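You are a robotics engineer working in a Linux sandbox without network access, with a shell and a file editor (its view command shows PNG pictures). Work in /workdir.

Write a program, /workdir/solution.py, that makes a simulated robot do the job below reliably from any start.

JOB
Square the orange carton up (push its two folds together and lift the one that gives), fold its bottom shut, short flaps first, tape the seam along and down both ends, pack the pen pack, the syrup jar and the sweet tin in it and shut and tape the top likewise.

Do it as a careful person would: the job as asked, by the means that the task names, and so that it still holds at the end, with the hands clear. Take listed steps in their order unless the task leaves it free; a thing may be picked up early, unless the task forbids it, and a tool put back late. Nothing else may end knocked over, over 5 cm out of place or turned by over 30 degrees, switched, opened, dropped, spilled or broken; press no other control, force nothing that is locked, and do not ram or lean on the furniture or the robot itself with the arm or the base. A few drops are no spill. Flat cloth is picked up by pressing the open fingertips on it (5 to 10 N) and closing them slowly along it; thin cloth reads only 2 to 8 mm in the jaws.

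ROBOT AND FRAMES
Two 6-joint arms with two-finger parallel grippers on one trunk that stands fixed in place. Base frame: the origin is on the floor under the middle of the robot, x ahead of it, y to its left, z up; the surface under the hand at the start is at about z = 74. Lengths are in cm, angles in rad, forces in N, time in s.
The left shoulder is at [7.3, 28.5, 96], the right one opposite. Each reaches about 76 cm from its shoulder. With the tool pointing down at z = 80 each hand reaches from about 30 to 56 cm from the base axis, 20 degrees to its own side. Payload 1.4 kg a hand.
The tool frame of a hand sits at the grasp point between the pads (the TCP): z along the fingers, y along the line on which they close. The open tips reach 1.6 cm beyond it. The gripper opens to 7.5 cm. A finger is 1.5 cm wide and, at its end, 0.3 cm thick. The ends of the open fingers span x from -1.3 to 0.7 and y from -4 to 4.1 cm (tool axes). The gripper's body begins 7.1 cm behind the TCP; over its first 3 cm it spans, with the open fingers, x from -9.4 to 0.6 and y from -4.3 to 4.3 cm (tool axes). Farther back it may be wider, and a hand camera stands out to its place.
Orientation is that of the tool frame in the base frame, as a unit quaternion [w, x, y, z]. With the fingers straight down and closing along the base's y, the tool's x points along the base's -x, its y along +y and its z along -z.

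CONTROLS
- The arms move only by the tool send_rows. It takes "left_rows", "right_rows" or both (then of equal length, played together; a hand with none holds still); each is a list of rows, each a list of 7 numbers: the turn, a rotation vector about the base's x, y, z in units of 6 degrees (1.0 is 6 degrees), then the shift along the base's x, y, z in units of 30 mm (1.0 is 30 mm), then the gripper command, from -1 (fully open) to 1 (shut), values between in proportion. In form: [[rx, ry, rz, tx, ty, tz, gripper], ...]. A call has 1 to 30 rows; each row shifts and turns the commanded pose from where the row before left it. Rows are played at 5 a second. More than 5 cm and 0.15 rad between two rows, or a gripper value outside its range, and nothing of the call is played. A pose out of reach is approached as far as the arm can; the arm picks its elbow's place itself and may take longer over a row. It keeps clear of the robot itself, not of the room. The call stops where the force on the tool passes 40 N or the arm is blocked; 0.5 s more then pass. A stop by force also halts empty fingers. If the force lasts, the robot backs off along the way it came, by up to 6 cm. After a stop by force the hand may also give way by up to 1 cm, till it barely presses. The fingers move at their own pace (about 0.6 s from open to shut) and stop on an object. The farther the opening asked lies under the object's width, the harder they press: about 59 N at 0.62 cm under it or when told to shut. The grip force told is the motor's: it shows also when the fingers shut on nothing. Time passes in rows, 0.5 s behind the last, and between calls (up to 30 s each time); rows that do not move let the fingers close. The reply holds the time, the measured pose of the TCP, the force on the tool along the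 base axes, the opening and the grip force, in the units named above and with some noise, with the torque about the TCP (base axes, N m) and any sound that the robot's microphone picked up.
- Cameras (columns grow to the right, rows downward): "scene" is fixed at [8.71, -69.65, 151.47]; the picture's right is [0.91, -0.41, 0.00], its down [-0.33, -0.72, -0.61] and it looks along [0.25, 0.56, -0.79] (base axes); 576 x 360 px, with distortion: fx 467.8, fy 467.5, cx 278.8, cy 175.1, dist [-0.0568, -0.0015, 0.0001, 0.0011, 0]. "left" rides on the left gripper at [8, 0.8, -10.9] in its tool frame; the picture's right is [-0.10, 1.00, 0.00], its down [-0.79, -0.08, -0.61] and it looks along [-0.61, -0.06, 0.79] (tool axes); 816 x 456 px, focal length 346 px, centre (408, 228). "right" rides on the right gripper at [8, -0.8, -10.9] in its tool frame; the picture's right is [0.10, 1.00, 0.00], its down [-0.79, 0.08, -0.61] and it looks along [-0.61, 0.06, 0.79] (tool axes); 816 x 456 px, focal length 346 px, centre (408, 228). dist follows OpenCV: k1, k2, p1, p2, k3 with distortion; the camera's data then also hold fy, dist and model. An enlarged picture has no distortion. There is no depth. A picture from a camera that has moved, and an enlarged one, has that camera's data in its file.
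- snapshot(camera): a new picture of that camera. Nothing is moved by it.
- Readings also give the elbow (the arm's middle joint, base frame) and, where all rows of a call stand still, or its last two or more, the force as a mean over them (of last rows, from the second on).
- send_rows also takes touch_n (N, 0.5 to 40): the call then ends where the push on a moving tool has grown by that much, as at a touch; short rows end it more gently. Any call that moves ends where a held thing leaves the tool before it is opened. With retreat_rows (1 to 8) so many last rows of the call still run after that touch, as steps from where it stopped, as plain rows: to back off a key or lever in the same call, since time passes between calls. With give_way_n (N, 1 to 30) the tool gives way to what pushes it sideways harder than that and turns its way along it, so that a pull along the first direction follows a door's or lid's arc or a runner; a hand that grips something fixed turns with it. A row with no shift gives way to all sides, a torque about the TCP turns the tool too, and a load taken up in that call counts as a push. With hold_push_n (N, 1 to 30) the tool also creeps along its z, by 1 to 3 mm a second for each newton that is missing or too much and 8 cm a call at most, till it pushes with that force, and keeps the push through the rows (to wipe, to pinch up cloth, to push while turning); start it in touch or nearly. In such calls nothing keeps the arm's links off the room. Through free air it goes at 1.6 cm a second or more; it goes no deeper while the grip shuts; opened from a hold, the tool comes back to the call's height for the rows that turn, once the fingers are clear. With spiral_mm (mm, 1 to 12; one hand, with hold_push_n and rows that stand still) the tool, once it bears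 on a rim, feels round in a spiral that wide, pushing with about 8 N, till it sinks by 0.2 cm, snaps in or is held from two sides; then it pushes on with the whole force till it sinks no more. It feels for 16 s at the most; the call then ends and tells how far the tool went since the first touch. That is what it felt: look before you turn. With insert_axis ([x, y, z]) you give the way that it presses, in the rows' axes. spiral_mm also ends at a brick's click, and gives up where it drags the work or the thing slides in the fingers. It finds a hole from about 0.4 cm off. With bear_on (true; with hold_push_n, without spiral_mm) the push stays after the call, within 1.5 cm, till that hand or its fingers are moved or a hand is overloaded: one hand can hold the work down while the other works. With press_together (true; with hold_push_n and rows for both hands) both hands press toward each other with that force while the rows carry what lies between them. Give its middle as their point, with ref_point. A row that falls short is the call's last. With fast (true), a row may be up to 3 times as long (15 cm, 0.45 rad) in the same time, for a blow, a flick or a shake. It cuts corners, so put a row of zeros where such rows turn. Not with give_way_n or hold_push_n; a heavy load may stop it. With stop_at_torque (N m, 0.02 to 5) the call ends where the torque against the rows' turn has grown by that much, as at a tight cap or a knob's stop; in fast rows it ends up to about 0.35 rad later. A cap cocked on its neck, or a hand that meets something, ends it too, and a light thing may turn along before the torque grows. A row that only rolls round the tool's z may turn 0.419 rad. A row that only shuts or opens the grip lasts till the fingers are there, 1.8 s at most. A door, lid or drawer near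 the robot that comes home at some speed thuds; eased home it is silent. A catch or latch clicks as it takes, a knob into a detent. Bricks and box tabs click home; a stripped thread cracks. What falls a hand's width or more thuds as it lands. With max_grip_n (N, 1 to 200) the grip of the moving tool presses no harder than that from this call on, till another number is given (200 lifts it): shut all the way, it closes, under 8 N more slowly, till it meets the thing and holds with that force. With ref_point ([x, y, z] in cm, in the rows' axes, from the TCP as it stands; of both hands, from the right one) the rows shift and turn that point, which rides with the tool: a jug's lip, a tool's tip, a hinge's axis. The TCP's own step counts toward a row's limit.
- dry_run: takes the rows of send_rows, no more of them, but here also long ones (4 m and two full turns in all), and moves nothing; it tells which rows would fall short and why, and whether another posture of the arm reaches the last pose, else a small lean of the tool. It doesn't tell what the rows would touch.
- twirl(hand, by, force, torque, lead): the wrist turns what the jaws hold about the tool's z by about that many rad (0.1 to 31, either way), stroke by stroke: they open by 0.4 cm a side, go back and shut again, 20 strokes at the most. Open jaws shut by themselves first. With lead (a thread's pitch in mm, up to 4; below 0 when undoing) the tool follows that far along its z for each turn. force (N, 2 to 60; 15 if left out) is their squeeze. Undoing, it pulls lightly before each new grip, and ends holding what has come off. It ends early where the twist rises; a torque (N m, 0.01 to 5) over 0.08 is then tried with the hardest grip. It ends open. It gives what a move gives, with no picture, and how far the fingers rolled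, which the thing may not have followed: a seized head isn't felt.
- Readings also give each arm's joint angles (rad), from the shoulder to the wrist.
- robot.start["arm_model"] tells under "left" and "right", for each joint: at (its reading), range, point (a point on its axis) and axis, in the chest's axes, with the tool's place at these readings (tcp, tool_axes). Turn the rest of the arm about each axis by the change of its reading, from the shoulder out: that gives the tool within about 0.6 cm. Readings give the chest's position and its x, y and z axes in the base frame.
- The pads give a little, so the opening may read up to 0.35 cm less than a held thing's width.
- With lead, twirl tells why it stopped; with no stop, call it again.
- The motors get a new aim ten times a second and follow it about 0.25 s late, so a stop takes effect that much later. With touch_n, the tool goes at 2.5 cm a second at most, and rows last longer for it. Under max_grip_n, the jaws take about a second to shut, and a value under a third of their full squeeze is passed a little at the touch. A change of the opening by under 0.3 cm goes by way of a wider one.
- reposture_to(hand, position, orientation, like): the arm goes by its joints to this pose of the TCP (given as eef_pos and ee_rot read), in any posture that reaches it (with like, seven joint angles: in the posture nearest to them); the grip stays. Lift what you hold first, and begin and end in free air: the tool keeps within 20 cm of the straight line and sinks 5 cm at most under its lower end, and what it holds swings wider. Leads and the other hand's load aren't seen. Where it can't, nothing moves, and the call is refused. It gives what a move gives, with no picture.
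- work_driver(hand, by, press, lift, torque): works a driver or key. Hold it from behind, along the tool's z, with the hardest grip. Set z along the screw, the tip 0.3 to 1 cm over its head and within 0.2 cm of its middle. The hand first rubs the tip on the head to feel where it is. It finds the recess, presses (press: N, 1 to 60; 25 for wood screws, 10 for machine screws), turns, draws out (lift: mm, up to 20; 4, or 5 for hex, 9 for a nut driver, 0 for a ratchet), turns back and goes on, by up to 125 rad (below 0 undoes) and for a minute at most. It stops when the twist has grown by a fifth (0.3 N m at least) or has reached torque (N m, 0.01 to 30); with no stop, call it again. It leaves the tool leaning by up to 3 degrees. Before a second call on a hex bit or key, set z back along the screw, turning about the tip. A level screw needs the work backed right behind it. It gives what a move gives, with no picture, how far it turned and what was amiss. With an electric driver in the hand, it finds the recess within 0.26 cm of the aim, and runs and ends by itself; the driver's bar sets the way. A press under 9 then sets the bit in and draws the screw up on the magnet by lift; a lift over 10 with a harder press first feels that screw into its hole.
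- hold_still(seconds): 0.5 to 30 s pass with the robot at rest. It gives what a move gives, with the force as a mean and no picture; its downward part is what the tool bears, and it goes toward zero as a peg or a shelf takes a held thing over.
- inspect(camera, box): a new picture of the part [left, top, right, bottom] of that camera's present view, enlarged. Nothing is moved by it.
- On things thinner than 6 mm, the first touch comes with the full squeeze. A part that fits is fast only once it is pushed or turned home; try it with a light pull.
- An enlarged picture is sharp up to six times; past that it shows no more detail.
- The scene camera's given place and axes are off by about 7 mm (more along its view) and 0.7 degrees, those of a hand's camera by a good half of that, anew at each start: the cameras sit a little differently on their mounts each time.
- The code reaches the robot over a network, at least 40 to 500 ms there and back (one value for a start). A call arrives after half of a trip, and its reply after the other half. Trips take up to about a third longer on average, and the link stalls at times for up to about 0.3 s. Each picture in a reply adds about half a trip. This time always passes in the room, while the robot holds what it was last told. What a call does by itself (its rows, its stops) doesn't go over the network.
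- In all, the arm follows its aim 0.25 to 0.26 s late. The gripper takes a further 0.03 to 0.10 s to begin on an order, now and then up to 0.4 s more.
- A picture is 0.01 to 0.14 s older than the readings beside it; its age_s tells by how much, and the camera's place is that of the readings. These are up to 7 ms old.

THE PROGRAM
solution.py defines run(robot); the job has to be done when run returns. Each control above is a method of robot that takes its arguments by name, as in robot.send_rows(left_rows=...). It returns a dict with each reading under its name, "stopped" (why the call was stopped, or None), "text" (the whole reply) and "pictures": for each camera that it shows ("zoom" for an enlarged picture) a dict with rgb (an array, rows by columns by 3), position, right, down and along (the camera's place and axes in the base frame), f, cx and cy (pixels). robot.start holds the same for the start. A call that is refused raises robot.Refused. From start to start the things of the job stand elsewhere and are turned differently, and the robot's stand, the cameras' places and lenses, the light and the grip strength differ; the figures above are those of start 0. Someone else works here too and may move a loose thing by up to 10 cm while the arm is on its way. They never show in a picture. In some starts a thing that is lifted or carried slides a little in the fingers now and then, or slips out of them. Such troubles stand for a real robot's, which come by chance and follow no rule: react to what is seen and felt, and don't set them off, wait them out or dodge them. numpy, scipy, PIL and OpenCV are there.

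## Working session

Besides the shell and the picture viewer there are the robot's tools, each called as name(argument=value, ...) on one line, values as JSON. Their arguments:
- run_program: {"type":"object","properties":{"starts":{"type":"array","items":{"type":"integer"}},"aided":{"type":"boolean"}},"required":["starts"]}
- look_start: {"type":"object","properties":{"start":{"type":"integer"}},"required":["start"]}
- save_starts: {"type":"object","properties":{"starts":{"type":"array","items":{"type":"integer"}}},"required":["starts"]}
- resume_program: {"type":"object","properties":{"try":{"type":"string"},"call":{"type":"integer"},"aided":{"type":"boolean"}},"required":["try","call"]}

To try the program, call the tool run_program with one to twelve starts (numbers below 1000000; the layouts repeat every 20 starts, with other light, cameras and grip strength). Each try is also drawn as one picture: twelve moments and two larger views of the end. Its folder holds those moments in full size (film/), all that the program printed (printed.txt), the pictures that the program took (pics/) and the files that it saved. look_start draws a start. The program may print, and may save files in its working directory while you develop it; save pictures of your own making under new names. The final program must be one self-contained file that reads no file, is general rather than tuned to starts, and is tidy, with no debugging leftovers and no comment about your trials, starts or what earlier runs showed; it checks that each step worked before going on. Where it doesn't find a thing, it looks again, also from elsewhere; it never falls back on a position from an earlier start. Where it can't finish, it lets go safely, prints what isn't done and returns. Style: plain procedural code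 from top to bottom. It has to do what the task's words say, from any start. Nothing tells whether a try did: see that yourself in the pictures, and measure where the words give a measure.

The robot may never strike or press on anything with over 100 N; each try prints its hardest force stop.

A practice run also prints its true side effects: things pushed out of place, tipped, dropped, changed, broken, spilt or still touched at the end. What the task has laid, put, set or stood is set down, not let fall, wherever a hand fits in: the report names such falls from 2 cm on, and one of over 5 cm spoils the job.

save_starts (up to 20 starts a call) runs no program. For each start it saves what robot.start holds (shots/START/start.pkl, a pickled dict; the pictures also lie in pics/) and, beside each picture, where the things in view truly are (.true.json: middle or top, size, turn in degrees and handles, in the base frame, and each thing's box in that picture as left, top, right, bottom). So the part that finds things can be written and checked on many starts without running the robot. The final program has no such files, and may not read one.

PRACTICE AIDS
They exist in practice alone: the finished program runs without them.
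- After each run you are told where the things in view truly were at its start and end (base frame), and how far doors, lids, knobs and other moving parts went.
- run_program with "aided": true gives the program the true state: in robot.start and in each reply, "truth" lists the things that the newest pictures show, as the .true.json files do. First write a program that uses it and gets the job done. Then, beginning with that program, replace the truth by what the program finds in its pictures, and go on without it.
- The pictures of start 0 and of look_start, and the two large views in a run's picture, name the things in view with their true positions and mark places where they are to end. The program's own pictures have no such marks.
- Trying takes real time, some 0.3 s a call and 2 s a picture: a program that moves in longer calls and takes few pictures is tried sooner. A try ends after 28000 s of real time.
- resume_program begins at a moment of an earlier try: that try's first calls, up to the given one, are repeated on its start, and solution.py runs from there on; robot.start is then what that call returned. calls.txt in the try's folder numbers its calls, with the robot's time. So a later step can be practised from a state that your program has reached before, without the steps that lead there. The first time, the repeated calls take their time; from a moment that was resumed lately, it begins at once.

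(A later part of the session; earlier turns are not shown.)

```bash
cd /workdir; cat src/2_see.py
```

```text
# ---------------------------------------------------------------- matching models to pictures

# The robot's own open fingers in the left camera's picture.
FINGERS = np.array([(135, 370), (312, 175), (325, 175), (338, 215), (338, 345), (505, 345), (484, 185), (500, 160), (545, 205), (655, 295),
                    (715, 370), (715, 456), (135, 456)])
# Middle and half width of the hue, and the least saturation.
COLOURS = {"orange": (26, 14, 0.48), "buff": (30, 14, 0.32), "red": (358, 11, 0.3), "green": (115, 35, 0.25)}
# How far a hand may be turned about its TCP (degrees) and shifted from where it is read, in the tool's axes.
HAND_ERROR = vec(2.5, 2.5, 2.5, 0.7, 0.7, 0.7)


def ramp(value, low, high):
    return np.clip((value - low) / (high - low), 0, 1)


def colour_maps(rgb):
    """How well each pixel has each colour, from 0 to 1; its hue and saturation; and whether it is part of some light print."""
    hue, saturation, value = cv2.split(cv2.cvtColor(cv2.GaussianBlur(np.float32(rgb), (0, 0), 0.8), cv2.COLOR_RGB2HSV))
    maps = {colour: ramp(np.abs(wrap(hue - middle)), width + 4, width - 2) * ramp(saturation, pale - 0.12, pale + 0.12)
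            for colour, (middle, width, pale) in COLOURS.items()}
    dark = ramp(value / (cv2.morphologyEx(value, cv2.MORPH_CLOSE, np.ones((161, 161))) + 1), 0.62, 0.35) * ramp(saturation, 0.55, 0.4)
    return {**maps, "hue": hue, "saturation": saturation, "black": cv2.morphologyEx(dark, cv2.MORPH_CLOSE, np.ones((11, 11))),
            "print": value > 1.3 * cv2.morphologyEx(value, cv2.MORPH_OPEN, np.ones((11, 11))) + 10}


def colour_cast(rgb):
    """The tint of the palest quarter of a picture, leaving out what is overexposed."""
    pixels = rgb[rgb.max(axis=2) < 250]
    white = np.median(pixels[pixels.min(axis=1) >= np.percentile(pixels.min(axis=1), 75)], axis=0) + 1
    return white / white.mean()


def remounted(view):
    """The true place of a hand's camera on its mount, from where the open fingertips stay dark in all its pictures."""
    position, axes = view["pose"]
    tips, seen = position + np.array([(0.6, -3.9, TIP), (0.6, 3.9, TIP)]) @ axes.T, []
    expected = project(view, tips)
    for left, top in np.int32(expected) - 28:
        patch = state["brightest"][view["hand"]][top:top + 56, left:left + 56]
        rows, columns = np.nonzero(patch < np.percentile(patch, (5, 50)).mean())
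        seen.append((left + columns[:15].mean(), top + rows[0]) if len(rows) else (0, 0))
    slopes = np.array([(project(view, tips + way) - expected).ravel() for way in axes.T * 0.1]).T * 10
    shift, misfit = np.linalg.lstsq(slopes, (seen - expected).ravel(), rcond=None)[:2]
    return view["mount"] - shift * (np.linalg.norm(shift) < 1.3 and misfit[0] < 6)


def make_view(hand, picture, read, gap):
    hidden = cv2.fillPoly(np.zeros(picture["rgb"].shape[:2], np.uint8), [FINGERS], 1)
    hidden = cv2.dilate(hidden, np.ones((17, 17 + int(35 * abs(OPEN - gap)))))[:, ::SIDE[hand]]
    state["brightest"][hand] = np.maximum(state["brightest"][hand], picture["rgb"].max(axis=2) * (gap > OPEN - 0.06))
    cast = state["cast"].setdefault(hand, colour_cast(picture["rgb"]))
    view = {**picture, **colour_maps(picture["rgb"] / cast), "hand": hand, "pose": as_true(hand, read), "free": hidden == 0, "error": np.zeros(6),
            "mount": (picture["position"] - read[0]) @ read[1], "frame": read[1].T @ np.column_stack([picture[key] for key in ("right", "down", "along")])}
    return {**view, "mount": remounted(view)}


def look(hand):
    picture = call("snapshot", camera=hand)["pictures"][hand]
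    return make_view(hand, picture, reading(hand), opening(hand))


def project(view, points, error=None):
    """The pixels of points, allowing for the error of the hand that carries the camera."""
    position, axes = view["pose"]
    error = view["error"] if error is None else error
    local = (((points - position) @ axes - error[3:]) @ rotmat(np.radians(error[:3])) - view["mount"]) @ view["frame"]
    return local[..., :2] / np.maximum(local[..., 2:], 1) * view["f"] + (view["cx"], view["cy"])


def sample(image, pixels):
    return cv2.remap(np.float32(image), np.float32(pixels), None, cv2.INTER_LINEAR)


def slab(middle, *edges):
    """The corners of a box with these three edges."""
    return middle + np.array(list(itertools.product((-0.5, 0.5), repeat=3))) @ np.array(edges)


def drum(middle, radius, bottom, top):
    return np.array([middle + heading(way) * radius + Z * z for way in range(0, 360, 20) for z in (bottom, top)])


def silhouette(size, parts):
    mask = np.zeros(size, np.uint8)
    for corners in parts:
        cv2.fillConvexPoly(mask, cv2.convexHull(np.int32(corners * 16)), 1, shift=4)
    return mask


def edge_misses(view, colour, corners, starts, reach):
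    """Points on the outline of a projected model, as weights of its corners; their normals; and how far out the colour ends at each."""
    weights, normals = [np.zeros(len(corners))], [X[:2]]
    for first, last in zip(starts, starts[1:]):
        hull = first + cv2.convexHull(np.float32(corners[first:last]), returnPoints=False)[:, 0]
        for a, b in zip(hull, np.roll(hull, -1)):
            side = corners[b] - corners[a]
            count = min(int(np.linalg.norm(side) / 6 + 0.6), 60)
            for share in (np.arange(count) + 0.5) / max(count, 1):
                weights.append(np.bincount([a, b], [1 - share, share], len(corners)))
                normals.append(unit(vec(side[1], -side[0])))
    weights, normals, offsets = np.array(weights), np.array(normals), np.arange(-reach - 4, reach + 5)
    lines = (weights @ corners)[:, None] + normals[:, None] * offsets[None, :, None]
    inside = cv2.morphologyEx(silhouette(view["free"].shape, np.split(corners, starts[1:-1])), cv2.MORPH_CLOSE, np.ones((5, 5)))
    free = cv2.erode(np.uint8(sample(view["free"], lines) > 0.99), np.ones((1, 7)))
    keep = (sample(inside, lines)[:, reach + 6] < 0.5) & (free[:, reach + 4] > 0)
    steps = cv2.filter2D(sample(view[colour], lines), -1, np.float32([[1, 1, 2, 2, 0, -2, -2, -1, -1]]) / 6) * free
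    best = offsets[np.argmax(steps * (1 - 0.5 * np.abs(offsets) / reach), axis=1)]
    near = np.maximum(steps, 0) ** 3 * (np.abs(offsets - best[:, None]) <= 2)
    misses = np.where(near.max(axis=1) > 0.25 ** 3, near @ offsets / (near.sum(axis=1) + 1e-9) + 0.8, 999)
    return weights[keep], normals[keep], misses[keep]


def fit(views, colour, shape, guess, spread, slack=1.0):
    """Lays the outline of a model on the edges of its colour, changing its values and the errors of the hands by no more than it must.

    The values are x, y, yaw and the arguments of shape, which gives the model's parts.
    Returns a score for comparing fits, the share of the visible outline that matches, the values and the errors.
    """
    def corners(values):
        return np.vstack(shape(*values[3:])) @ turn(Z, values[2]).T + vec(*values[:2], TABLE)

    size, starts = len(guess), np.cumsum([0] + [len(part) for part in shape(*guess[3:])])
    prior = np.concatenate([guess] + [view["error"] for view in views])
    values, spreads = prior, np.concatenate([spread] + [HAND_ERROR * slack] * len(views))
    for reach in (40, 40, 25, 25, 15, 10, 6, 4):
        nudged = [values, *(values + np.eye(len(values)) * 0.01)]
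        points = [corners(v[:size]) for v in nudged[:size + 1]]
        points += points[:1] * (len(values) - size)
        rows, wanted, hits = [np.diag(1 / spreads)], [(prior - values) / spreads], []
        for k, view in enumerate(views):
            drawn = np.array([project(view, p, v[size + 6 * k:][:6]) for v, p in zip(nudged, points)])
            weights, normals, misses = edge_misses(view, colour, drawn[0], starts, reach)
            trust = (misses < 999) / (1 + (misses * 2.5 / reach) ** 2) / (1.5 + reach / 5)
            rows.append(np.einsum("psk,sk,s->sp", weights @ (drawn[1:] - drawn[0]) * 100, normals, trust))
            wanted.append(misses * trust)
            hits.extend(np.abs(misses) < 2.5)
            view["drawn"] = weights @ drawn[0], misses
        values = values + np.linalg.lstsq(np.vstack(rows), np.concatenate(wanted), rcond=None)[0]
    share = sum(hits) / (len(hits) + 3)
    return share * sum(hits) ** 0.4, share, values[:size], values[size:].reshape(-1, 6)


def table_grid(height):
    return np.dstack(np.meshgrid(np.arange(8, 76, 0.5), np.arange(-90, 50, 0.5), TABLE + height))


def likely_places(views, colour, parts, yaws):
    """The few (x, y, yaw) at which a plan of the table, drawn from the views, looks most like the plan of the parts."""
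    grid = table_grid(np.mean([part[:, 2].mean() for part in parts]))
    shown, lacking = (np.max([sample(np.abs(level - view[colour]) * view["free"], project(view, grid)) for view in views], axis=0) for level in (0, 1))
    shown, likeness = shown * (1 - lacking), []
    for yaw in yaws:
        plan = silhouette((101, 101), [(part @ turn(Z, yaw).T)[:, :2] * 2 + 50 for part in parts])
        ring = cv2.dilate(plan, np.ones((11, 11))) - cv2.dilate(plan, np.ones((5, 5)))
        likeness.append(cv2.filter2D(shown - lacking / 2, -1, plan / plan.sum(), borderType=cv2.BORDER_CONSTANT)
                        + cv2.filter2D(lacking / 2 - shown, -1, ring / ring.sum(), borderType=cv2.BORDER_CONSTANT))
    likeness, places = np.array(likeness), []
    for _ in range(3):
        k, *cell = np.unravel_index(likeness.argmax(), likeness.shape)
        places.append(vec(*grid[tuple(cell)][:2], yaws[k]))
        likeness[np.ix_(np.abs(wrap(np.array(yaws) - yaws[k])) < 30)] -= 9 * (np.linalg.norm((grid - places[-1])[..., :2], axis=2) < 6)
    return places


# ---------------------------------------------------------------- finding things

def looking(target, way, dip, distance):
    """The pose in which the hand's camera sees the target between the open fingers, looking towards the heading way and down by dip."""
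    axes = slant(way, 62 - dip, way)
    return target - (heading(way) * cos(dip) - Z * sin(dip)) * distance - axes @ vec(8, 0, -10.9), axes


# The two cameras see the work place from either side, and the right one its far end; the survey poses overlook the whole table.
WATCH = {"left": looking(WORK_PLACE + Z * 84, -55, 36, 47), "right": looking(WORK_PLACE + Z * 85.5, 50, 37, 46)}
FAR_WATCH = {"right": looking(vec(48, -3, 82), 100, 20, 28)}
SURVEYS = [{"left": looking(vec(46, 2, TABLE), -40, 47, 54), "right": looking(vec(44, -32, TABLE), 25, 44, 50)},
           {"left": looking(vec(42, 8, TABLE), 10, 55, 42), "right": looking(vec(42, -70, TABLE), -40, 47, 54)},
           {"left": looking(vec(34, 8, TABLE), 20, 55, 42), "right": looking(vec(38, -58, TABLE), -10, 55, 42)},
           {"left": looking(vec(28, 4, TABLE), -70, 55, 40), "right": looking(vec(28, -58, TABLE), -70, 55, 40)},
           {"left": looking(vec(46, 26, TABLE), -70, 45, 42), "right": looking(vec(40, -38, TABLE), -50, 55, 42)},
           {"left": looking(vec(28, 34, TABLE), -90, 65, 34), "right": looking(vec(40, -46, TABLE), -90, 45, 42)}]
# The share of a thing that has to match for it to be recognised, and for it to be seen plainly.
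RECOGNISED, PLAIN = 0.52, 0.75
# For each good: its colour, its parts from its middle, and the turn after which it looks the same again.
# The jar's glass looks red only when it lies on its side.
MODELS = {"pen pack": ("black", [slab(0, X * 13, Y * 4.5, Z * 2.2)], 180),
          "syrup jar": ("red", [drum(0, 2.4, 1, 1.9), drum(0, 2.1, -1.8, 1)], 10),
          "sweet tin": ("green", [drum(0, 2.6, -1.4, 1.4)], 10)}
# How each good looks in the orange light inside the carton: the middle and half width of its hue, and those of its saturation.
TINTS = {"pen pack": (20, 30, 0.25, 0.3), "syrup jar": (350, 19, 0.8, 0.25), "sweet tin": (100, 50, 0.65, 0.4)}
# The gun's parts, each with its label: the side plate (0), the red handle (1), the red hub (2), the buff roll of tape and roller (3).
GUN_PARTS = [(0, np.array([(x, y, -2.8) for x, y in ((1.9, -1.3), (1.9, 4), (11.7, 4.5), (19.7, -2.6), (19.4, -3.4))])),
             (1, np.vstack([slab(X * -3.1, X * 13, Y * width, Z * height) for width, height in ((2.1, 2.2), (1.1, 3.3))])),
             (2, drum(GUN_ROLL, 3.7, 2.5, 2.6)), (2, drum(GUN_ROLL, 3.7, -2.6, -2.5)),
             (3, drum(GUN_ROLL, 5.3, -2.4, 2.4)), (3, drum(GUN_ROLLER, 1.4, -2.4, 2.4))]


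def carton_parts(posture, shear, flaps):
    """The carton's panels, from its middle on the table and with its seam along x."""
    if posture == "flat":
        return [slab(Z * 0.4, X * 26.2, Y * 35.9 - Z * 0.2, Z * 0.7)]
    standing = posture in RIM
    long, short = (X * 10.68, heading(90 - shear) * 7.68) if standing else (turn(X, shear) @ Z * 10.68, Y * 7.68)
    axis, parts = Z if standing else -X, []
    middle = {"inverted": Z * 13.1, "upright": Z * 5.9, "tube": (long + 0.2) * Z, "on end": vec(3.5, 0, 10.9)}[posture]
    for wall, reach, span in (("far", long, short), ("near", -long, short), ("left", short, long), ("right", -short, long)):
        out = unit(reach - unit(span) * (reach @ unit(span)))
        half = 5.55 + WALLS[wall][2]
        parts.append(slab(middle + reach / 2 + out * 0.09, span * 2 - unit(span) * 0.36, axis * half * 2, reach + out * 0.18))
        for end, angle in ((1, flaps[wall] * standing), (-1, 90 * (posture in ("on end", "upright")))):
            way = axis * end * cos(angle) - out * sin(angle)
            parts.append(slab(middle + reach + axis * end * half + way * 3.78, span * 2 - unit(span) * 0.7, way * 7.55, np.cross(way, unit(span)) * 0.35))
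    return parts


def spot(along, across, height):
    """A point given from the middle of the carton: along its seam, to the left of it, and over the floor."""
    return carton["centre"] + turn(Z, carton["seam"]) @ vec(along, across, height)


def carton_shape(posture):
    return lambda shear, left, right: carton_parts(posture, shear, {**carton, "left": left, "right": right})


def carton_values():
    return vec(*carton["centre"][:2], carton["seam"], carton["shear"], *[45 * max(round(carton[hand] / 45), 0) for hand in HANDS])


def best_fit(views, colour, shape, guesses, spread, slack=1.0):
    return max((fit(views, colour, shape, guess, spread, slack) for guess in guesses), key=lambda match: match[0], default=(0, 0, None, None))


def match_carton(views, postures):
    """Notes the carton's posture, place and form, and the hands' errors, if its outline is found in the views."""
    matches = {}
    for posture in postures:
        known, shape = carton_values(), carton_shape(posture)
        places = likely_places(views, "orange", shape(0, *known[4:]), range(-80, 50, 10))
        guesses = [known] + [np.r_[place, shear, known[4:]] for place, shear in ((places[0], 12), (places[0], -5), (places[1], 0))]
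        matches[posture] = best_fit(views, "orange", shape, guesses, vec(5, 5, 15, 10, 20, 20))
    posture = max(matches, key=lambda posture: matches[posture][0])
    _, share, (x, y, seam, shear, left, right), errors = matches[posture]
    DEV["share"] = " ".join(f"{p[:2]}{m[1]:.2f}" for p, m in matches.items())
    if share >= 0.65:
        carton.update(posture=posture, centre=vec(x, y, 0), seam=seam, shear=shear, left=left, right=right)
        state["sightings"] = 1 if posture == "flat" else state["sightings"] + 1
        for view, error in zip(views, errors):
            view["error"] = error
            calibrate(view["hand"], error[:3] * (share > 0.8) * 1.3 / (state["sightings"] + 0.3))
    return share >= 0.65


def locate_carton(*postures):
    """Finds the carton with both cameras and returns their views; if postures are given, it may be in any of them."""
    for poses in ([SURVEYS[0], WATCH] if carton["posture"] == "flat" else [WATCH, SURVEYS[0]]) * 2:
        settle(poses)
        views = [look(hand) for hand in HANDS]
        if match_carton(views, postures or [carton["posture"]]):
            return views
    raise Defeat("the carton is not to be seen in a posture that can be worked on")


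def aligned(view):
    """The view, with its hand's error put right by the carton if enough of that shows."""
    score, share, _, errors = fit([view], "orange", carton_shape(carton["posture"]), carton_values(), np.full(6, 0.01))
    return {**view, "error": errors[0]} if share > 0.65 and score > 3.5 else view


def sighted(hand, along):
    """Where a hand that is close by sees the middle of the carton's rim at a station: how far along and across from where it is noted.

    The hand's own error drops out of this. The view is returned too.
    """
    view, rim = look(hand), RIM[carton["posture"]]
    _, share, (x, y, seam, *_), (error,) = fit([view], "orange", carton_shape(carton["posture"]), carton_values(), vec(1.5, 1.5, 4, 4, 6, 6), 0.5)
    position, axes = view["pose"]
    seen = vec(x, y, rim) + heading(seam) * along - position - axes @ error[3:]
    offset = (position + seen @ rotmat(axes @ np.radians(error[:3])) - spot(along, 0, rim)) @ turn(Z, carton["seam"])
    print("sight", hand[0], share, offset)
    if share < 0.5:
        return 0, 0, view
    return *offset[:2], {**view, "error": np.r_[error[:3], axes[2] * (axes[2] @ error[3:])]}


def flap_edge(view, end):
    """How far to the left of its noted place a hand sees the fluted edge of the standing long flap on its own side, near one end."""
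    shifts = np.arange(-4, 4, 0.05)
    stations = [(along * end, 7.1) for along in np.arange(3, 9.5, 0.05)]
    brightness = np.log(carton_samples(view, "rgb", stations, 7.8 * SIDE[view["hand"]] + shifts)[..., 0] + 20)
    ripple = np.convolve(np.median(np.abs(brightness[6:] - brightness[:-6]), axis=0), np.ones(7) / 7, "same")
    print("edge", shifts[ripple.argmax()], ripple.max())
    return shifts[ripple.argmax()] * (ripple.max() > 0.2)


def noted(name):
    return [things[name][0] + Z * things[name][1]] if name in things else []


def in_reach(hand, place):
    return np.linalg.norm((place - shoulder(hand))[:2]) < 76


def in_carton(place):
    return carton["posture"] == "upright" and all(np.abs((place - carton["centre"]) @ turn(Z, carton["seam"])) < BULK["upright"])


def size_of(name, keel):
    length, width, height = GOODS[name]
    return (length, height, width) if keel == 90 else (length, width, height)


def fit_good(view, name, keel):
    """A score for comparing fits, the share of a good's outline that is found on the table in the view, and its (x, y, yaw).

    A fit counts for less if most of it is out of sight, if it is plain black without any print, or if it has keeled over.
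    """
    colour, parts, period = MODELS[name]
    parts, period = (parts, 360) if keel == 90 else (parts[:1], period)
    parts = [part @ turn(X, keel).T + Z * size_of(name, keel)[2] / 2 for part in parts]
    fits = [(0, 0, None)]
    for guess in noted(name) + [place for place in likely_places([view], colour, parts, range(0, period, 15)) if in_reach("left", place)]:
        score, share, (x, y, yaw), _ = fit([view], colour, lambda: parts, guess, vec(3, 3, 15), 0.4)
        corners = np.float32(project(view, np.vstack(parts) @ turn(Z, yaw).T + vec(x, y, TABLE)))
        covered = view["print"][view["free"] & (silhouette(view["free"].shape, [corners]) > 0)]
        shown, printed = len(covered) / cv2.contourArea(cv2.convexHull(corners)), covered.sum() / (len(covered) + 1)
        trust = min(0.5 + shown, 1) * (min(0.6 + 8 * printed, 1) if colour == "black" else 1)
        DEV.setdefault("feat", {})[x] = shown, printed
        if not in_carton(vec(x, y, 0)):
            fits.append((score * trust * (0.85 if keel else 1), share * trust, vec(x, y, wrap(yaw, period))))
    return max(fits, key=lambda match: match[0])


def gun_cover(view, colours, keel, values):
    """How many pixels the handle, the hub and the tape of a gun at these (x, y, yaw) would cover, and how many of them have the right colour."""
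    position, axes = gun_frame(values * (1, 1, 0), values[2], keel)
    eye, labels = (view["position"] - position) @ axes, np.zeros(colours[0].shape, np.uint8)
    for label, corners in sorted(GUN_PARTS, key=lambda part: (round(part[1][:, 2].mean(), 1) * eye[2], -np.linalg.norm(part[1].mean(axis=0) - eye))):
        cv2.fillConvexPoly(labels, cv2.convexHull(np.int32(project(view, position + corners @ axes.T) * 8)), label, shift=4)
    covers = [(labels == label) & view["free"][::2, ::2] for label in (1, 2, 3)]
    return np.array([(np.count_nonzero(cover), np.count_nonzero(cover & colour)) for cover, colour in zip(covers, colours)]).T


def gun_guesses(view):
    """The (x, y, yaw) at which the gun was last noted, and those at which a large red patch would be its handle or its hub."""
    _, _, sizes, patches = cv2.connectedComponentsWithStats(cv2.erode(np.uint8(view["red"] > 0.4), np.ones((5, 5))))
    grid = table_grid(4).reshape(-1, 3)
    points = [grid[np.linalg.norm(project(view, grid) - patch, axis=1).argmin()] for patch in patches[np.argsort(-sizes[:, cv2.CC_STAT_AREA])[1:5]]]
    return noted(GUN) + [vec(*(point - turn(Z, yaw) @ part)[:2], yaw)
                         for point in points if in_reach("right", point) for part in (X * -3.5, GUN_ROLL) for yaw in range(0, 360, 12)]


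def fit_gun(view, keel):
    """A score for comparing fits, the share of the gun's colours that is found in the view, and its (x, y, yaw)."""
    def misfit(values):
        covered, matching = gun_cover(view, colours, keel, values)
        return (covered * (0.2, 0.15, 0.1) - matching) / np.sqrt(covered + 50) @ (1.2, 1, 0.5)

    colours, simplex = [view[colour][::2, ::2] > 0.4 for colour in ("red", "red", "buff")], np.vstack([np.diag([2, 2, 8]), np.zeros(3)])
    fits = [minimize(misfit, guess, method="Nelder-Mead", options={"initial_simplex": guess + simplex, "xatol": 0.1, "fatol": 2})
            for guess in sorted(gun_guesses(view), key=misfit)[:3]]
    if not fits:
        return 0, 0, None
    best = min(fits, key=lambda match: match.fun)
    covered, matching = gun_cover(view, colours, keel, best.x)
    doubt = covered[0] * vec(0, 0.2, 0.2)
    return -best.fun, min((matching + doubt) / (covered + doubt + 15) + (0, 0.3, 0.4)), vec(*best.x[:2], wrap(best.x[2]))


def match_thing(view, name, least):
    """Notes where a thing lies, and which way up, if at least this share of it is found in the view. Returns the share."""
    fits = {keel: fit_gun(view, keel) if name == GUN else fit_good(view, name, keel) for keel in ((0, 90, 180) if name in fallen else (0,))}
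    keel = max(fits, key=lambda keel: fits[keel][0])
    _, share, values = fits[keel]
    DEV["share"] = f"{share:.2f}" + f" k{keel}" * bool(keel); DEV["fits"] = fits
    if share >= least:
        things[name], keels[name] = (values * (1, 1, 0), values[2]), keel
    return share


def look_closely(hand, name):
    return match_thing(look(hand), name, RECOGNISED) >= RECOGNISED


def find(*names):
    """Looks for loose things from one place after another, and keeps the best sight of each. The right hand looks for the gun."""
    shares = dict.fromkeys(names, 0)
    for enough, poses in itertools.product((PLAIN, RECOGNISED), SURVEYS):
        missing = {name: HANDS[name == GUN] for name in names if shares[name] < enough}
        settle({hand: poses[hand] for hand in missing.values()})
        views = {hand: aligned(look(hand)) for hand in HANDS if hand in missing.values()}
        for name, hand in missing.items():
            shares[name] = max(shares[name], match_thing(views[hand], name, max(shares[name], RECOGNISED)))
    if min(shares.values()) < RECOGNISED:
        raise Defeat(f"the {min(shares, key=shares.get)} cannot be found")


def carton_samples(view, key, stations, acrosses):
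    """One of a view's maps at stations (along the seam, over the shut top), a row for each, and at these distances to the left of the seam."""
    top = RIM[carton["posture"]] + 0.45
    return sample(view[key], project(view, np.array([[spot(along, across, top + rise) for across in acrosses] for along, rise in stations])))


def match_packed(view, name):
    """Whether a good's tint covers enough of the carton's floor in the view; if so, its place there is noted."""
    hue, hue_width, saturation, saturation_width = TINTS[name]
    tint = (np.abs(wrap(view["hue"] - hue)) < hue_width) & (np.abs(view["saturation"] - saturation) < saturation_width)
    alongs, acrosses = np.arange(-10, 10, 0.2), np.arange(-7, 7, 0.2)
    floor = carton_samples({**view, "tint": tint}, "tint", [(along, -9) for along in alongs], acrosses)
    rows, columns = np.nonzero(cv2.morphologyEx(floor, cv2.MORPH_OPEN, np.ones((3, 3))) > 0.5)
    DEV["share"] = len(rows) * 0.2 ** 2 / np.prod(GOODS[name][:2])
    packed = len(rows) * 0.2 ** 2 > np.prod(GOODS[name][:2]) / 5
    if packed:
        things[name] = spot(np.median(alongs[rows]), np.median(acrosses[columns]), 0), carton["seam"]
    return packed


def roller_seen(view):
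    """Where the gun's roller hangs behind the far wall: to the left of the seam, and over the top. Its tape is yellower than the card."""
    rises, acrosses = np.arange(-2, 7, 0.1), np.arange(-8, 8, 0.1)
    hue, orange = (carton_samples(view, key, [(12, rise) for rise in rises], acrosses) for key in ("hue", "orange"))
    tape = (np.abs(hue - np.median(view["hue"][view["orange"] > 0.9]) - 5.5) < 3) * orange * (rises > -0.5)[:, None]
    pattern = np.full((29, 65), -0.5)
    pattern[6:, 8:-8] = 1
    likeness = cv2.filter2D(cv2.morphologyEx(tape, cv2.MORPH_CLOSE, np.ones((9, 1))), -1, pattern / (pattern > 0).sum(), borderType=cv2.BORDER_CONSTANT)
    row, column = np.unravel_index(likeness.argmax(), likeness.shape)
    DEV["share"] = likeness.max()
    if likeness.max() < 0.25:
        raise Trouble("the gun's roller is not to be seen over the seam")
    return vec(acrosses[column], rises[row] - 0.3)


def tape_shows(view, stations):
    """Whether the seam is yellower or, where the tape shines, paler than the card beside it, at each station."""
    yellower, richer = (np.median(carton_samples(view, key, stations, np.linspace(-1.5, 1.5, 7)), axis=1)
                        - np.median(carton_samples(view, key, stations, (-5.5, -5, -4.5, -4, 4, 4.5, 5, 5.5)), axis=1) for key in ("hue", "saturation"))
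    DEV.setdefault("yellower", []).append("".join(str(int(np.clip(round(v), 0, 9))) for v in np.maximum(yellower, 0) - 15 * richer))
    return np.maximum(yellower, 0) - 15 * richer > 2.5
```

```bash
cd /workdir; sed -n 1,440p src/3_job.py
```

```text
# ---------------------------------------------------------------- picking things up

def outline(name, place, yaw):
    """Balls that cover a loose thing lying at a place."""
    if name == GUN:
        balls = [(x, 0, 0, 2) for x in (-8, -4, 0)] + [(*GUN_ROLL, 6), (16, -2, 0, 3), (*GUN_ROLLER, 3)]
        return placed(np.array(balls, float), gun_frame(place, yaw, keels[GUN]))
    length, width, height = size_of(name, keels[name])
    balls = [(x * (length - width) / 2, 0, height - 2, width / 2 + 0.3) for x in (-1, 0, 1)]
    return placed(np.array(balls), (place + Z * TABLE, turn(Z, yaw)))


def neighbours(name):
    return np.vstack([NO_BALLS] + [outline(other, *things[other]) for other in things if other != name])


def grip_pose(name, place, yaw, lean, roll=0):
    """The pose that grips a thing on the table across the heading yaw, leant forwards by lean and sideways by roll."""
    axes = turn(heading(yaw), roll) @ slant(yaw, lean, yaw)
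    if name == GUN:
        return gun_frame(place, yaw, 0)[0], axes
    height = max(size_of(name, keels[name])[2] - 1.4, 1.3) + 1.2 * abs(sin(roll))
    return place + Z * (TABLE + height) - axes[:, 2] * 1.0, axes


def plate_gap(balls):
    """How far the balls are from the plate on which the arms stand."""
    return box_gaps(balls, vec(0, 0, 82), vec(15, 45, 10)).min()


def grip_merit(hand, name, pose):
    """Above 0 if the hand can come down to this pose and clears the table, the robot and the other things; more is better, up to 1."""
    reach = min(leeway(hand, pose), leeway(hand, shifted(pose, Z * 7))) * 6
    if reach < 0:
        return reach - 3
    balls = hand_balls(pose, OPEN)
    body = balls[(balls[:, :3] - pose[0]) @ pose[1][:, 2] < -7]
    return min(1, reach, ball_gaps(balls, neighbours(name)).min() + 0.3, 2 * plate_gap(balls) - 4.6, (body[:, 2] - body[:, 3]).min() - TABLE,
               1 if carton["posture"] == "flat" else (carton_gaps(balls).min() - 1) / 3)


def grip_yaws(hand, name, place, yaw):
    """The headings across which a thing can be gripped."""
    if name in (GUN, "pen pack") or keels[name] == 90:
        return [yaw, yaw + 180]
    return bearing(place - shoulder(hand)) + vec(*sorted(range(-100, 101, 10), key=abs))


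def best_grip(hand, name, place, yaw, lean, roll=0):
    """The merit and the heading of the best grip at this lean."""
    merits = [(grip_merit(hand, name, grip_pose(name, place, way, lean, roll)), way) for way in grip_yaws(hand, name, place, yaw)]
    return max(merits, key=lambda pair: pair[0])


def take(hand, name, choose):
    """Grips a thing where it is seen from close by; choose(place, yaw) gives the pose that grips it."""
    for _ in range(5):
        pose = choose(*things[name])
        # The camera sees both ends of the pen pack only from a little behind it.
        behind = np.clip(plate_gap(hand_balls(pose, OPEN)) - 4, 0, 2.5) * (name == "pen pack")
        travel({hand: shifted(pose, pose[1][:, 0] * (behind, behind, 0) + Z * 6.5)}, gaps={hand: OPEN})
        (place, yaw), keel = things[name], keels[name]
        if not look_closely(hand, name):
            find(name)
        elif keels[name] == keel and np.linalg.norm(things[name][0] - place) < 1.2 and abs(wrap(things[name][1] - yaw, 180)) < 12:
            break
    else:
        raise Trouble(f"the {name} is not where it was seen")
    swivel = turn(Z, wrap(things[name][1] - yaw, 180))
    pose = things[name][0] + swivel @ (pose[0] - place), swivel @ pose[1]
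    move({hand: shifted(pose, Z * 3.5)}, {hand: shifted(pose, Z * 1.5)}, pace=1.5)
    lag = np.clip(state["pose"][hand][0] - measured(hand)[0], -0.6, 0.6)
    move({hand: shifted(pose, lag)}, pace=1)
    set_fingers(hand, 0, 200 if name == GUN else 30)
    print("grip", name, opening(hand))
    if not 1.7 < opening(hand) < (2.8 if name == GUN and not keels[GUN] else 6):
        raise Trouble(f"the fingers missed the {name}")
    if name == GUN:
        state.setdefault("gun home", things[GUN])
    balls, state["origin"] = outline(name, *things[name]), (name, pose)
    state["load"][hand] = np.c_[(balls[:, :3] - pose[0]) @ pose[1], balls[:, 3]]
    return pose


def let_go(hand, gap=OPEN):
    set_fingers(hand, gap)
    state["load"][hand] = NO_BALLS


def carrying(hand, name, pose):
    """A step to a pose that allows for the weight of the gun, if that is what the hand holds."""
    if name != GUN:
        return {hand: pose}
    return {hand: loaded(hand, pose, (Z * GUN_WEIGHT, placed(state["load"][hand], pose)[2:5, :3].mean(axis=0)))}


def set_down(hand, name, pose):
    """Lowers a held thing onto the table, lets it go and lifts the hand; a finger that is under the thing is drawn out first."""
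    move(carrying(hand, name, shifted(pose, Z)), {hand: shifted(pose, Z * -0.5)}, pace=1)
    gap, back = (6, pose[1][:, 2] * -6) if abs(pose[1][2, 1]) > 0.5 else (OPEN, 0)
    let_go(hand, gap)
    move({hand: shifted(pose, back)}, {hand: shifted(pose, back + Z * 7)})


def bring(hand, name, pose):
    travel(carrying(hand, name, shifted(pose, Z * 6)))
    set_down(hand, name, pose)


def keeled_grips(here, there, axes):
    """The poses that grip a gun that has keeled over, behind its side plate, and set it down so that it tips a quarter turn nearer to flat."""
    frames = gun_frame(*here, keels[GUN]), gun_frame(*there, {90: 25, 180: 102}[keels[GUN]])
    return [(position - turned[:, 0] * 1.8, turned @ frames[0][1].T @ axes) for position, turned in frames]


def shift_grip(hand, name, place, yaw, goal):
    """The merit of the best way to move a thing to goal, and the poses in which it is picked up and set down."""
    best = (-99, None, None)
    for roll, lean in itertools.product((0, 6, -6, 12, -12), sorted(range(-42, 50, 7), key=abs)):
        ease = 1 - abs(lean) / 150 - abs(roll) / 20
        if ease <= best[0]:
            continue
        if name == GUN:
            ways = [(yaw + flip, goal[1] + flip) for flip in (0, 180)]
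        else:
            ways = [(best_grip(hand, name, place, yaw, lean, roll)[1], best_grip(hand, name, *goal, lean)[1])]
        for here, there in ways:
            poses = grip_pose(name, place, here, lean, roll), grip_pose(name, goal[0], there, lean)
            if name == GUN and keels[GUN]:
                poses = keeled_grips((place, yaw), goal, poses[0][1])
            merit = min(grip_merit(hand, name, pose) for pose in poses)
            best = max(best, (min(merit, merit * ease), *poses), key=lambda choice: choice[0])
    return best


def shift(hand, name, goal):
    """Picks a thing up and sets it down at goal, a (place, yaw)."""
    poses = []

    def choose(place, yaw):
        poses[:] = shift_grip(hand, name, place, yaw, goal)[1:]
        return poses[0]

    pose = take(hand, name, choose)
    move(carrying(hand, name, pose), carrying(hand, name, shifted(pose, Z * 6)))
    bring(hand, name, poses[1])
    things[name] = goal


def drag(touches, start, end, height):
    """Slides a flat thing over the table under the fingertips, from one (place, yaw) to another.

    touches gives for each hand how far to the left of the thing's middle it presses, and its axes.
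    """
    def point(share, offset):
        place, yaw = (a + (b - a) * share for a, b in zip(start, end))
        return place + heading(yaw + 90) * offset + Z * (TABLE + height)

    def step(share, rise, press, pull=0):
        return {hand: pushing(hand, point(share, offset) + Z * rise, axes, unit(point(1, offset) - point(0, offset) + Y * 1e-3) * pull - Z * press)[hand]
                for hand, (offset, axes) in touches.items()}

    travel(step(0, 5, 0), gaps=dict.fromkeys(touches, 1.5))
    move(step(0, 0, 0), step(0, 0, 5), pace=1)
    move(*[step(share, 0, 5, 2.5) for share in np.linspace(0, 1, 9)], step(1, 0, 3), step(1, 0, 0), step(1, 5, 0), pace=1.2)


# ---------------------------------------------------------------- making room

# For each good: how far the hand leans when it packs it, and where it goes along and across the carton.
PACKING = {"sweet tin": (40, 6.6, 3.6), "pen pack": (8.5, 1.5, -3.8), "syrup jar": (6, 0.8, 3.4)}


def work_gap(balls):
    return box_gaps(balls, WORK_PLACE + Z * TABLE, BULK["upright"], turn(Z, WORK_SEAM)).min()


def packing_grip(name, place, yaw):
    """The merit and the pose of the best grip for packing a good, with the carton standing at the work place."""
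    poses = [grip_pose(name, place, way, PACKING[name][0]) for way in grip_yaws("left", name, place, yaw)]
    return max(((min(grip_merit("left", name, pose), work_gap(hand_balls(pose, OPEN)) / 2 - 1), pose) for pose in poses), key=lambda pair: pair[0])


def parking_merit(name, place, yaw):
    """Above 0 if a good that lies here is clear of the work and of the others, and can be picked up for packing."""
    balls = outline(name, place, yaw)
    room = min(work_gap(balls) - 3.5,
               box_gaps(balls, vec(37, -10, TABLE), vec(17, 18, 9)).min() - 3,
               box_gaps(balls, vec(39, 10, TABLE), vec(6, 4, 9)).min() - 1,
               ball_gaps(balls, neighbours(name)).min() - 0.5)
    return min(room / 2, packing_grip(name, place, yaw)[0])


def parking_place(name):
    """The best free (place, yaw) on the left of the work, and its merit."""
    limit = max([20.5] + [things[good][0][1] for good in GOODS])
    yaws = (0, -30, -60) if name == "pen pack" else (0,)
    goals = [(vec(x, y, 0), yaw) for x in np.arange(27.5 + GOODS[name][0] / 2, 59, 2) for y in np.arange(limit, 12, -2) for yaw in yaws]
    merits = [parking_merit(name, *goal) - 0.005 * abs(goal[0][0] - 31 - PACKING[name][0] * 1.1) for goal in goals]
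    return goals[np.argmax(merits)], max(merits)


def pull_closer(name, goal):
    """Drags a good that cannot be gripped where it lies some way towards where it can."""
    place, yaw = things[name]

    def merit(shift):
        room = min(ball_gaps(outline(name, place + shift * share, yaw), neighbours(name)).min() for share in (0.5, 1))
        return min(shift_grip("left", name, place + shift, yaw, goal)[0], 0.5) + 2 * min(room, 0) - np.linalg.norm(shift) / 100

    end = place + max((heading(way) * distance for way in range(0, 181, 30) for distance in (7, 13)), key=merit)
    way = bearing(place - shoulder("left"))
    axes = max((slant(way, lean, way) for lean in range(10, 51, 10)), key=lambda axes: min(leeway("left", tip_at(place + Z * TABLE, axes)), 0.3))
    drag({"left": (0, axes)}, (place, yaw), (end, yaw), size_of(name, keels[name])[2])
    find(*GOODS)


def park_next_good():
    """Moves one of the goods that are in the way: the one for which that is easiest."""
    choices = []
    for name in GOODS:
        if parking_merit(name, *things[name]) < 0:
            goal, merit = parking_place(name)
            choices.append((min(merit, shift_grip("left", name, *things[name], goal)[0], 0.3), name, goal))
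    _, name, goal = max(choices, key=lambda choice: choice[0])
    if shift_grip("left", name, *things[name], goal)[0] < -1.5:
        pull_closer(name, goal)
    else:
        shift("left", name, goal)


def goods_parked():
    return all(parking_merit(name, *things[name]) >= 0 for name in GOODS)


def flat_in_place():
    return np.linalg.norm(carton["centre"] - FLAT_PLACE) < 2.5 and abs(carton["seam"]) < 7


def place_flat():
    """Slides the flat carton towards its place: with both hands, which can also turn it, once it is in reach of both."""
    start = (carton["centre"], carton["seam"])
    touches = {"left": (11, slant(-60, 30, 0)), "right": (-11, slant(60, 20, 0))}
    poses = {hand: tip_at(spot(0, across, TABLE), axes) for hand, (across, axes) in touches.items()}
    if all(leeway(hand, pose) > 0.2 and plate_gap(hand_balls(pose, 0)) > 4 for hand, pose in poses.items()):
        drag(touches, start, (FLAT_PLACE, 0), 1.2)
    else:
        drag({"right": (0, slant(30, np.clip(start[0][0] - 33, -8, 10), 0))}, start, (FLAT_PLACE, carton["seam"]), 1.2)
    locate_carton()


# ---------------------------------------------------------------- squaring and turning the carton

def tool(way, lean, yaw):
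    """slant() with its headings given from the carton's seam."""
    return slant(carton["seam"] + way, lean, carton["seam"] + yaw)


def square_up(notch):
    """Pushes the left fold against the right hand, lifts it as it gives, and bends the walls over so that they spring back square.

    The right fold sits between two fingertips that are notch apart.
    """
    across, table = heading(carton["seam"] + 90), dict.fromkeys(HANDS, TABLE)

    def stop(force, rise=0, slide=0, lean=40):
        weight = 3 + 0.4 * force if rise == 0 else 0
        return pushing("right", spot(0, slide - 19.25, table["right"] + rise), tool(90, lean, 0), across * 0.6 * force - Z * weight)

    def poke(out, height, force=0, weight=0):
        return pushing("left", spot(0, 18 + out, height), tool(-90, 40, 0), across * -force - Z * weight)

    def span():
        return np.linalg.norm(fingertip("left") - fingertip("right"))

    travel({**stop(0, 4), **poke(2, TABLE + 4)}, gaps={"left": 0, "right": notch})
    move({**stop(0, 1), **poke(2, TABLE + 1)}, {**stop(0, -1.7), **poke(2, TABLE - 1.7)}, pace=1)
    table = {hand: fingertip(hand)[2] + 0.1 for hand in HANDS}
    height = table["left"] + 0.2
    for out in (2, 1.5, 1, 0.5, 0):
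        move({**stop(0), **poke(out, height)}, pace=1)
        height += 0.8 * (table["left"] + 0.08 - fingertip("left")[2])
    move({**stop(0), **poke(-0.9, height)}, {**stop(2), **poke(-1.1, height, 2)}, pace=0.5)
    # The folds give only if they are pushed at the height of their hinges, which is where a fingertip that rests on the table meets them.
    out = (fingertip("left") - carton["centre"]) @ across - 18
    for back in (0, 0.4, 0.8, 1.2):
        move({**stop(0), **poke(out + back, table["left"], 0, 5)}, pace=0.5)
        print("down", back, fingertip("left")[2] - table["left"], span())
        if fingertip("left")[2] < table["left"] + 0.08:
            break
    out = (fingertip("left") - carton["centre"]) @ across - 18
    move(*[{**stop(force), **poke(out, table["left"], force, weight)} for force, weight in ((3, 2), (6, 1))], pace=0.5)
    hinge, width = (fingertip("left") - carton["centre"]) @ across - 21, span()
    print("pushed", fingertip("left")[2] - table["left"], span())
    if width < 35.5:
        raise Trouble("a fingertip rode over the carton's fold")

    def fold(angle, force, slide=0, radius=21):
        point = spot(0, slide + hinge + radius * cos(angle), TABLE + 0.6 + radius * sin(angle))
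        return pushing("left", point, tool(-90 + angle / 8, 40 + angle / 20, 0), unit(spot(0, slide - 19, TABLE) - point) * force)

    for most in (16, 21):
        move(*[{**stop(force), **fold(angle, force)} for angle, force in ((4, 7), (4, 12), (5, most), (10, most), (20, 14), (30, 10))], pace=0.6)
        print("lifted", most, width - span(), fingertip("left")[2] - table["left"])
        if span() < width - 0.7:
            break
    else:
        move(*[{**stop(force), **fold(angle, force)} for angle, force in ((10, 6), (0, 3), (0, 0))], pace=0.6)
        raise Trouble("the folds did not give")
    if span() < 33.5:
        raise Trouble("the fold slipped off the fingertips")
    move(*[{**stop(force), **fold(angle, force)} for angle, force in ((45, 8), (60, 6), (75, 4))], {**stop(2, 2.2), **fold(75, 3)}, pace=0.8)
    move({**stop(3, 2.2, 14, 50), **fold(75, 3, 14)}, {**stop(3, 2.2, 13.6, 55), **fold(90, 4, 14)}, {**stop(2, 2.2, 13, 55), **fold(110, 4, 14)}, pace=1)
    move(stop(0, 5, 6, 50), stop(0, 12, 0, 45))
    move(fold(122, 3, 14), fold(137, 3, 14), pace=1)
    call("hold_still", seconds=25)
    move(*[fold(angle, 3, 14) for angle in (125, 110, 95)], fold(80, 0, 14), fold(70, 0, 14, 24), pace=1)
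    carton.update(posture="tube", centre=spot(0, hinge + 9, 0), shear=0)
    locate_carton("flat", "tube")


def clamp(middle, seam, shear, roll, spread, force):
    """A step that presses the long walls between the edges of the pads: the open right hand steers, the shut left hand turns along."""
    across, aim = heading(seam + 90), max(seam, -15)
    reach = heading(seam + 90 - shear) * 7.6 + across * spread
    axes = {"left": turn(heading(aim + 90), 0.4 * roll - 27) @ slant(aim - 90, 58, aim - 90),
            "right": turn(Z, state["skew"]) @ turn(across, roll) @ slant(seam + 90, 58, seam + 90)}
    return {hand: loaded(hand, (middle + reach * side - axes[hand] @ vec(-0.5, 0, TIP), axes[hand]), (unit(reach) * -side * force, middle + reach * side))
            for hand, side in SIDE.items()}


def carry(posture):
    """Lifts the carton between both hands and stands it square at the work place, with a quarter turn if its posture is to change."""
    half = {"tube": 10.85, "inverted": 13.1, "on end": 10.85, "upright": 9.5}
    turning = posture != carton["posture"]
    before = 9.5 if posture == "on end" else half[carton["posture"]]
    start, seam, shear = carton["centre"], carton["seam"], carton["shear"] * (not turning)

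    def hold(share, rise, spread=0, force=6):
        angle = 90 * share * turning
        middle = start + (WORK_PLACE - start) * share + Z * (TABLE + rise + before * cos(angle) + half[posture] * sin(angle))
        return clamp(middle, seam + (WORK_SEAM - seam) * share, shear * (1 - share), angle - 32 * turning, spread, force)

    travel(hold(0, 0, 4.3, 0), gaps={"left": 0, "right": 6.5})
    move(hold(0, 0, 0.3, 0), hold(0, 0), pace=1)
    print("clamp", np.linalg.norm(fingertip("left") - fingertip("right")))
    if abs(np.linalg.norm(fingertip("left") - fingertip("right")) - 15.5) > 1.7:
        raise Trouble("the hands did not close on the carton")
    move(*[hold(share, 2.5) for share in np.linspace(0, 1, 11 if turning else 5)], pace=1.2)
    print("held", np.linalg.norm(fingertip("left") - fingertip("right")))
    move(hold(1, -0.4), hold(1, -0.4, 0.3, 0), hold(1, 0, 4.3, 0), pace=0.8)
    candidates = {carton["posture"], posture}
    carton.update(posture=posture, centre=WORK_PLACE, seam=WORK_SEAM, shear=0)
    if turning and posture == "upright":
        carton.update(dict.fromkeys(WALLS, 0))
    locate_carton(*candidates)
    if not turning:
        state["skew"] = np.clip(state["skew"] + 0.7 * (WORK_SEAM - carton["seam"]), -8, 8)


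def in_place():
    off = carton["centre"] - WORK_PLACE
    return np.linalg.norm(off) < 2.5 and off[0] > -1.7 and abs(carton["seam"] - WORK_SEAM) < 8 and abs(carton["shear"] - 1) < 7


# ---------------------------------------------------------------- folding the flaps

# For each flap: the hand that folds it, and that hand's attitudes, as tool() takes them, while the flap stands and once it lies.
FOLDING = {"near": ("left", vec(-50, 24, -90), vec(-45, 29, -90)), "far": ("right", vec(82, 50, 78), vec(88, 29, 88)),
           "left": ("left", vec(-55, 48, 10), vec(-55, 48, 10)), "right": ("right", vec(90, 42, 90), vec(90, 42, 90))}
# For each flap: where the other hand steadies the carton meanwhile (along, across, over the rim), from where it comes, and its attitude.
STEADYING = {"near": (vec(10.6, 0, 4.6), vec(0, 0, 5.5), (90, 48, 90)), "far": (vec(-6, 8.4, 4.5), vec(0, 0, 5.5), (-15, 32, 0)),
             "left": (vec(0, -8.2, -1.8), vec(0, -3.5, 0), (90, 42, 90)), "right": (vec(0, 8.2, -1.8), vec(0, 3.5, 0), (-55, 48, 10))}
SHORT_FLAPS = ("near", "far")


def flap_point(wall, angle, radius):
    """A point on the middle line of a flap that is folded in by an angle, and the way in which it folds on."""
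    way, distance, drop = WALLS[wall]
    out = heading(carton["seam"] + way)
    hinge = spot(*state["offset"], RIM[carton["posture"]] + drop) + out * distance
    return hinge + (Z * cos(angle) - out * sin(angle)) * radius, -out * cos(angle) - Z * sin(angle)


def on_flap(wall, angle, radius, force=0):
    """A step that puts the fingers on the outside of a flap. Fingers that lean along the far flap meet its edge beside their tips."""
    hand, standing, lying = FOLDING[wall]
    point, inward = flap_point(wall, angle, radius)
    share = np.clip(angle / 50, 0, 1)
    aside = heading(carton["seam"] + 90) * (2.5 - 2 * share) * (wall == "far")
    axes = tool(*standing + (lying - standing) * share)
    return {hand: loaded(hand, tip_at(point + aside + axes[:, 1] * OPEN / 2 * (wall == "near"), axes), (inward * force, point))}


def steadying(wall, push=0, twist=0, away=0):
    """A step in which the other hand bears the push on a flap: it grips a standing flap, or leans on the wall opposite."""
    hand = other(FOLDING[wall][0])
    place, approach, attitude = STEADYING[wall]
    point = spot(*place + approach * away + Z * RIM[carton["posture"]])
    hinge, inward = flap_point(wall, 0, 0)
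    return {hand: loaded(hand, tip_at(point, turn(Z, twist) @ tool(*attitude)), (inward * -push, hinge if wall in SHORT_FLAPS else point))}


def fold_flap(wall):
    """Folds a flap flat, from where it springs half way back. The push follows the flap, and grows only while the flap lags.

    A short flap binds between the long ones unless the carton is square, so the carton is worked to and fro when it does.
    """
    hand = FOLDING[wall][0]
    hinge, inward = flap_point(wall, 0, 0)
    move(on_flap(wall, -35, 6.3), {**steadying(wall), **on_flap(wall, -8, 5)})
    angle, radius, force, twist = -8, 5, 1, 0
    squaring = np.clip(carton["shear"], -6, 6) * (wall == "near")
    for _ in range(26):
        try:
            move({**steadying(wall, min(force * cos(angle + 11), 8), squaring + twist), **on_flap(wall, angle + 11, radius, force)}, pace=1)
        except Trouble:
            if angle < 55:
                raise
        tip = fingertip(hand) - hinge - inward * OPEN / 2 * (wall == "near")
        gain = bearing((tip[2], tip @ inward)) - angle
        angle, radius = angle + gain, np.clip(radius + 0.6 * (5 - np.hypot(tip[2], tip @ inward)), 3.5, 6.2)
        force = np.clip(force + 0.22 * (9.5 - gain), 0, 10 if wall in SHORT_FLAPS else 16)
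        twist = -np.copysign(min(abs(twist) + 3, 9), twist) if wall in SHORT_FLAPS and gain < 4 and (angle > 30 or force > 7) else twist / 2
        DEV.setdefault("fold", []).append(f"{angle:.0f}/{force:.0f}" + "t" * int(abs(twist) > 2))
        if angle > 82:
            break
    print("folded", *DEV.pop("fold"))
    if wall not in SHORT_FLAPS and angle > 70:
        move(*[{**steadying(wall), **on_flap(wall, 92, 5.3, max(force - 2, 8))}] * 15)
    move({**steadying(wall), **on_flap(wall, angle / 2, 5.5)}, on_flap(wall, angle / 2 - 22, 6), on_flap(wall, angle / 2 - 22, 10.5))
    if angle < 75:
        # The far flap folds only if the near one lies flat and braces the carton.
        carton["near"] *= wall != "far"
        raise Trouble(f"the {wall} flap stuck")
    carton[wall] = 48


def crease(wall):
    """Pinches a short flap against the inside of its wall, so that it springs back no farther than flat."""
```

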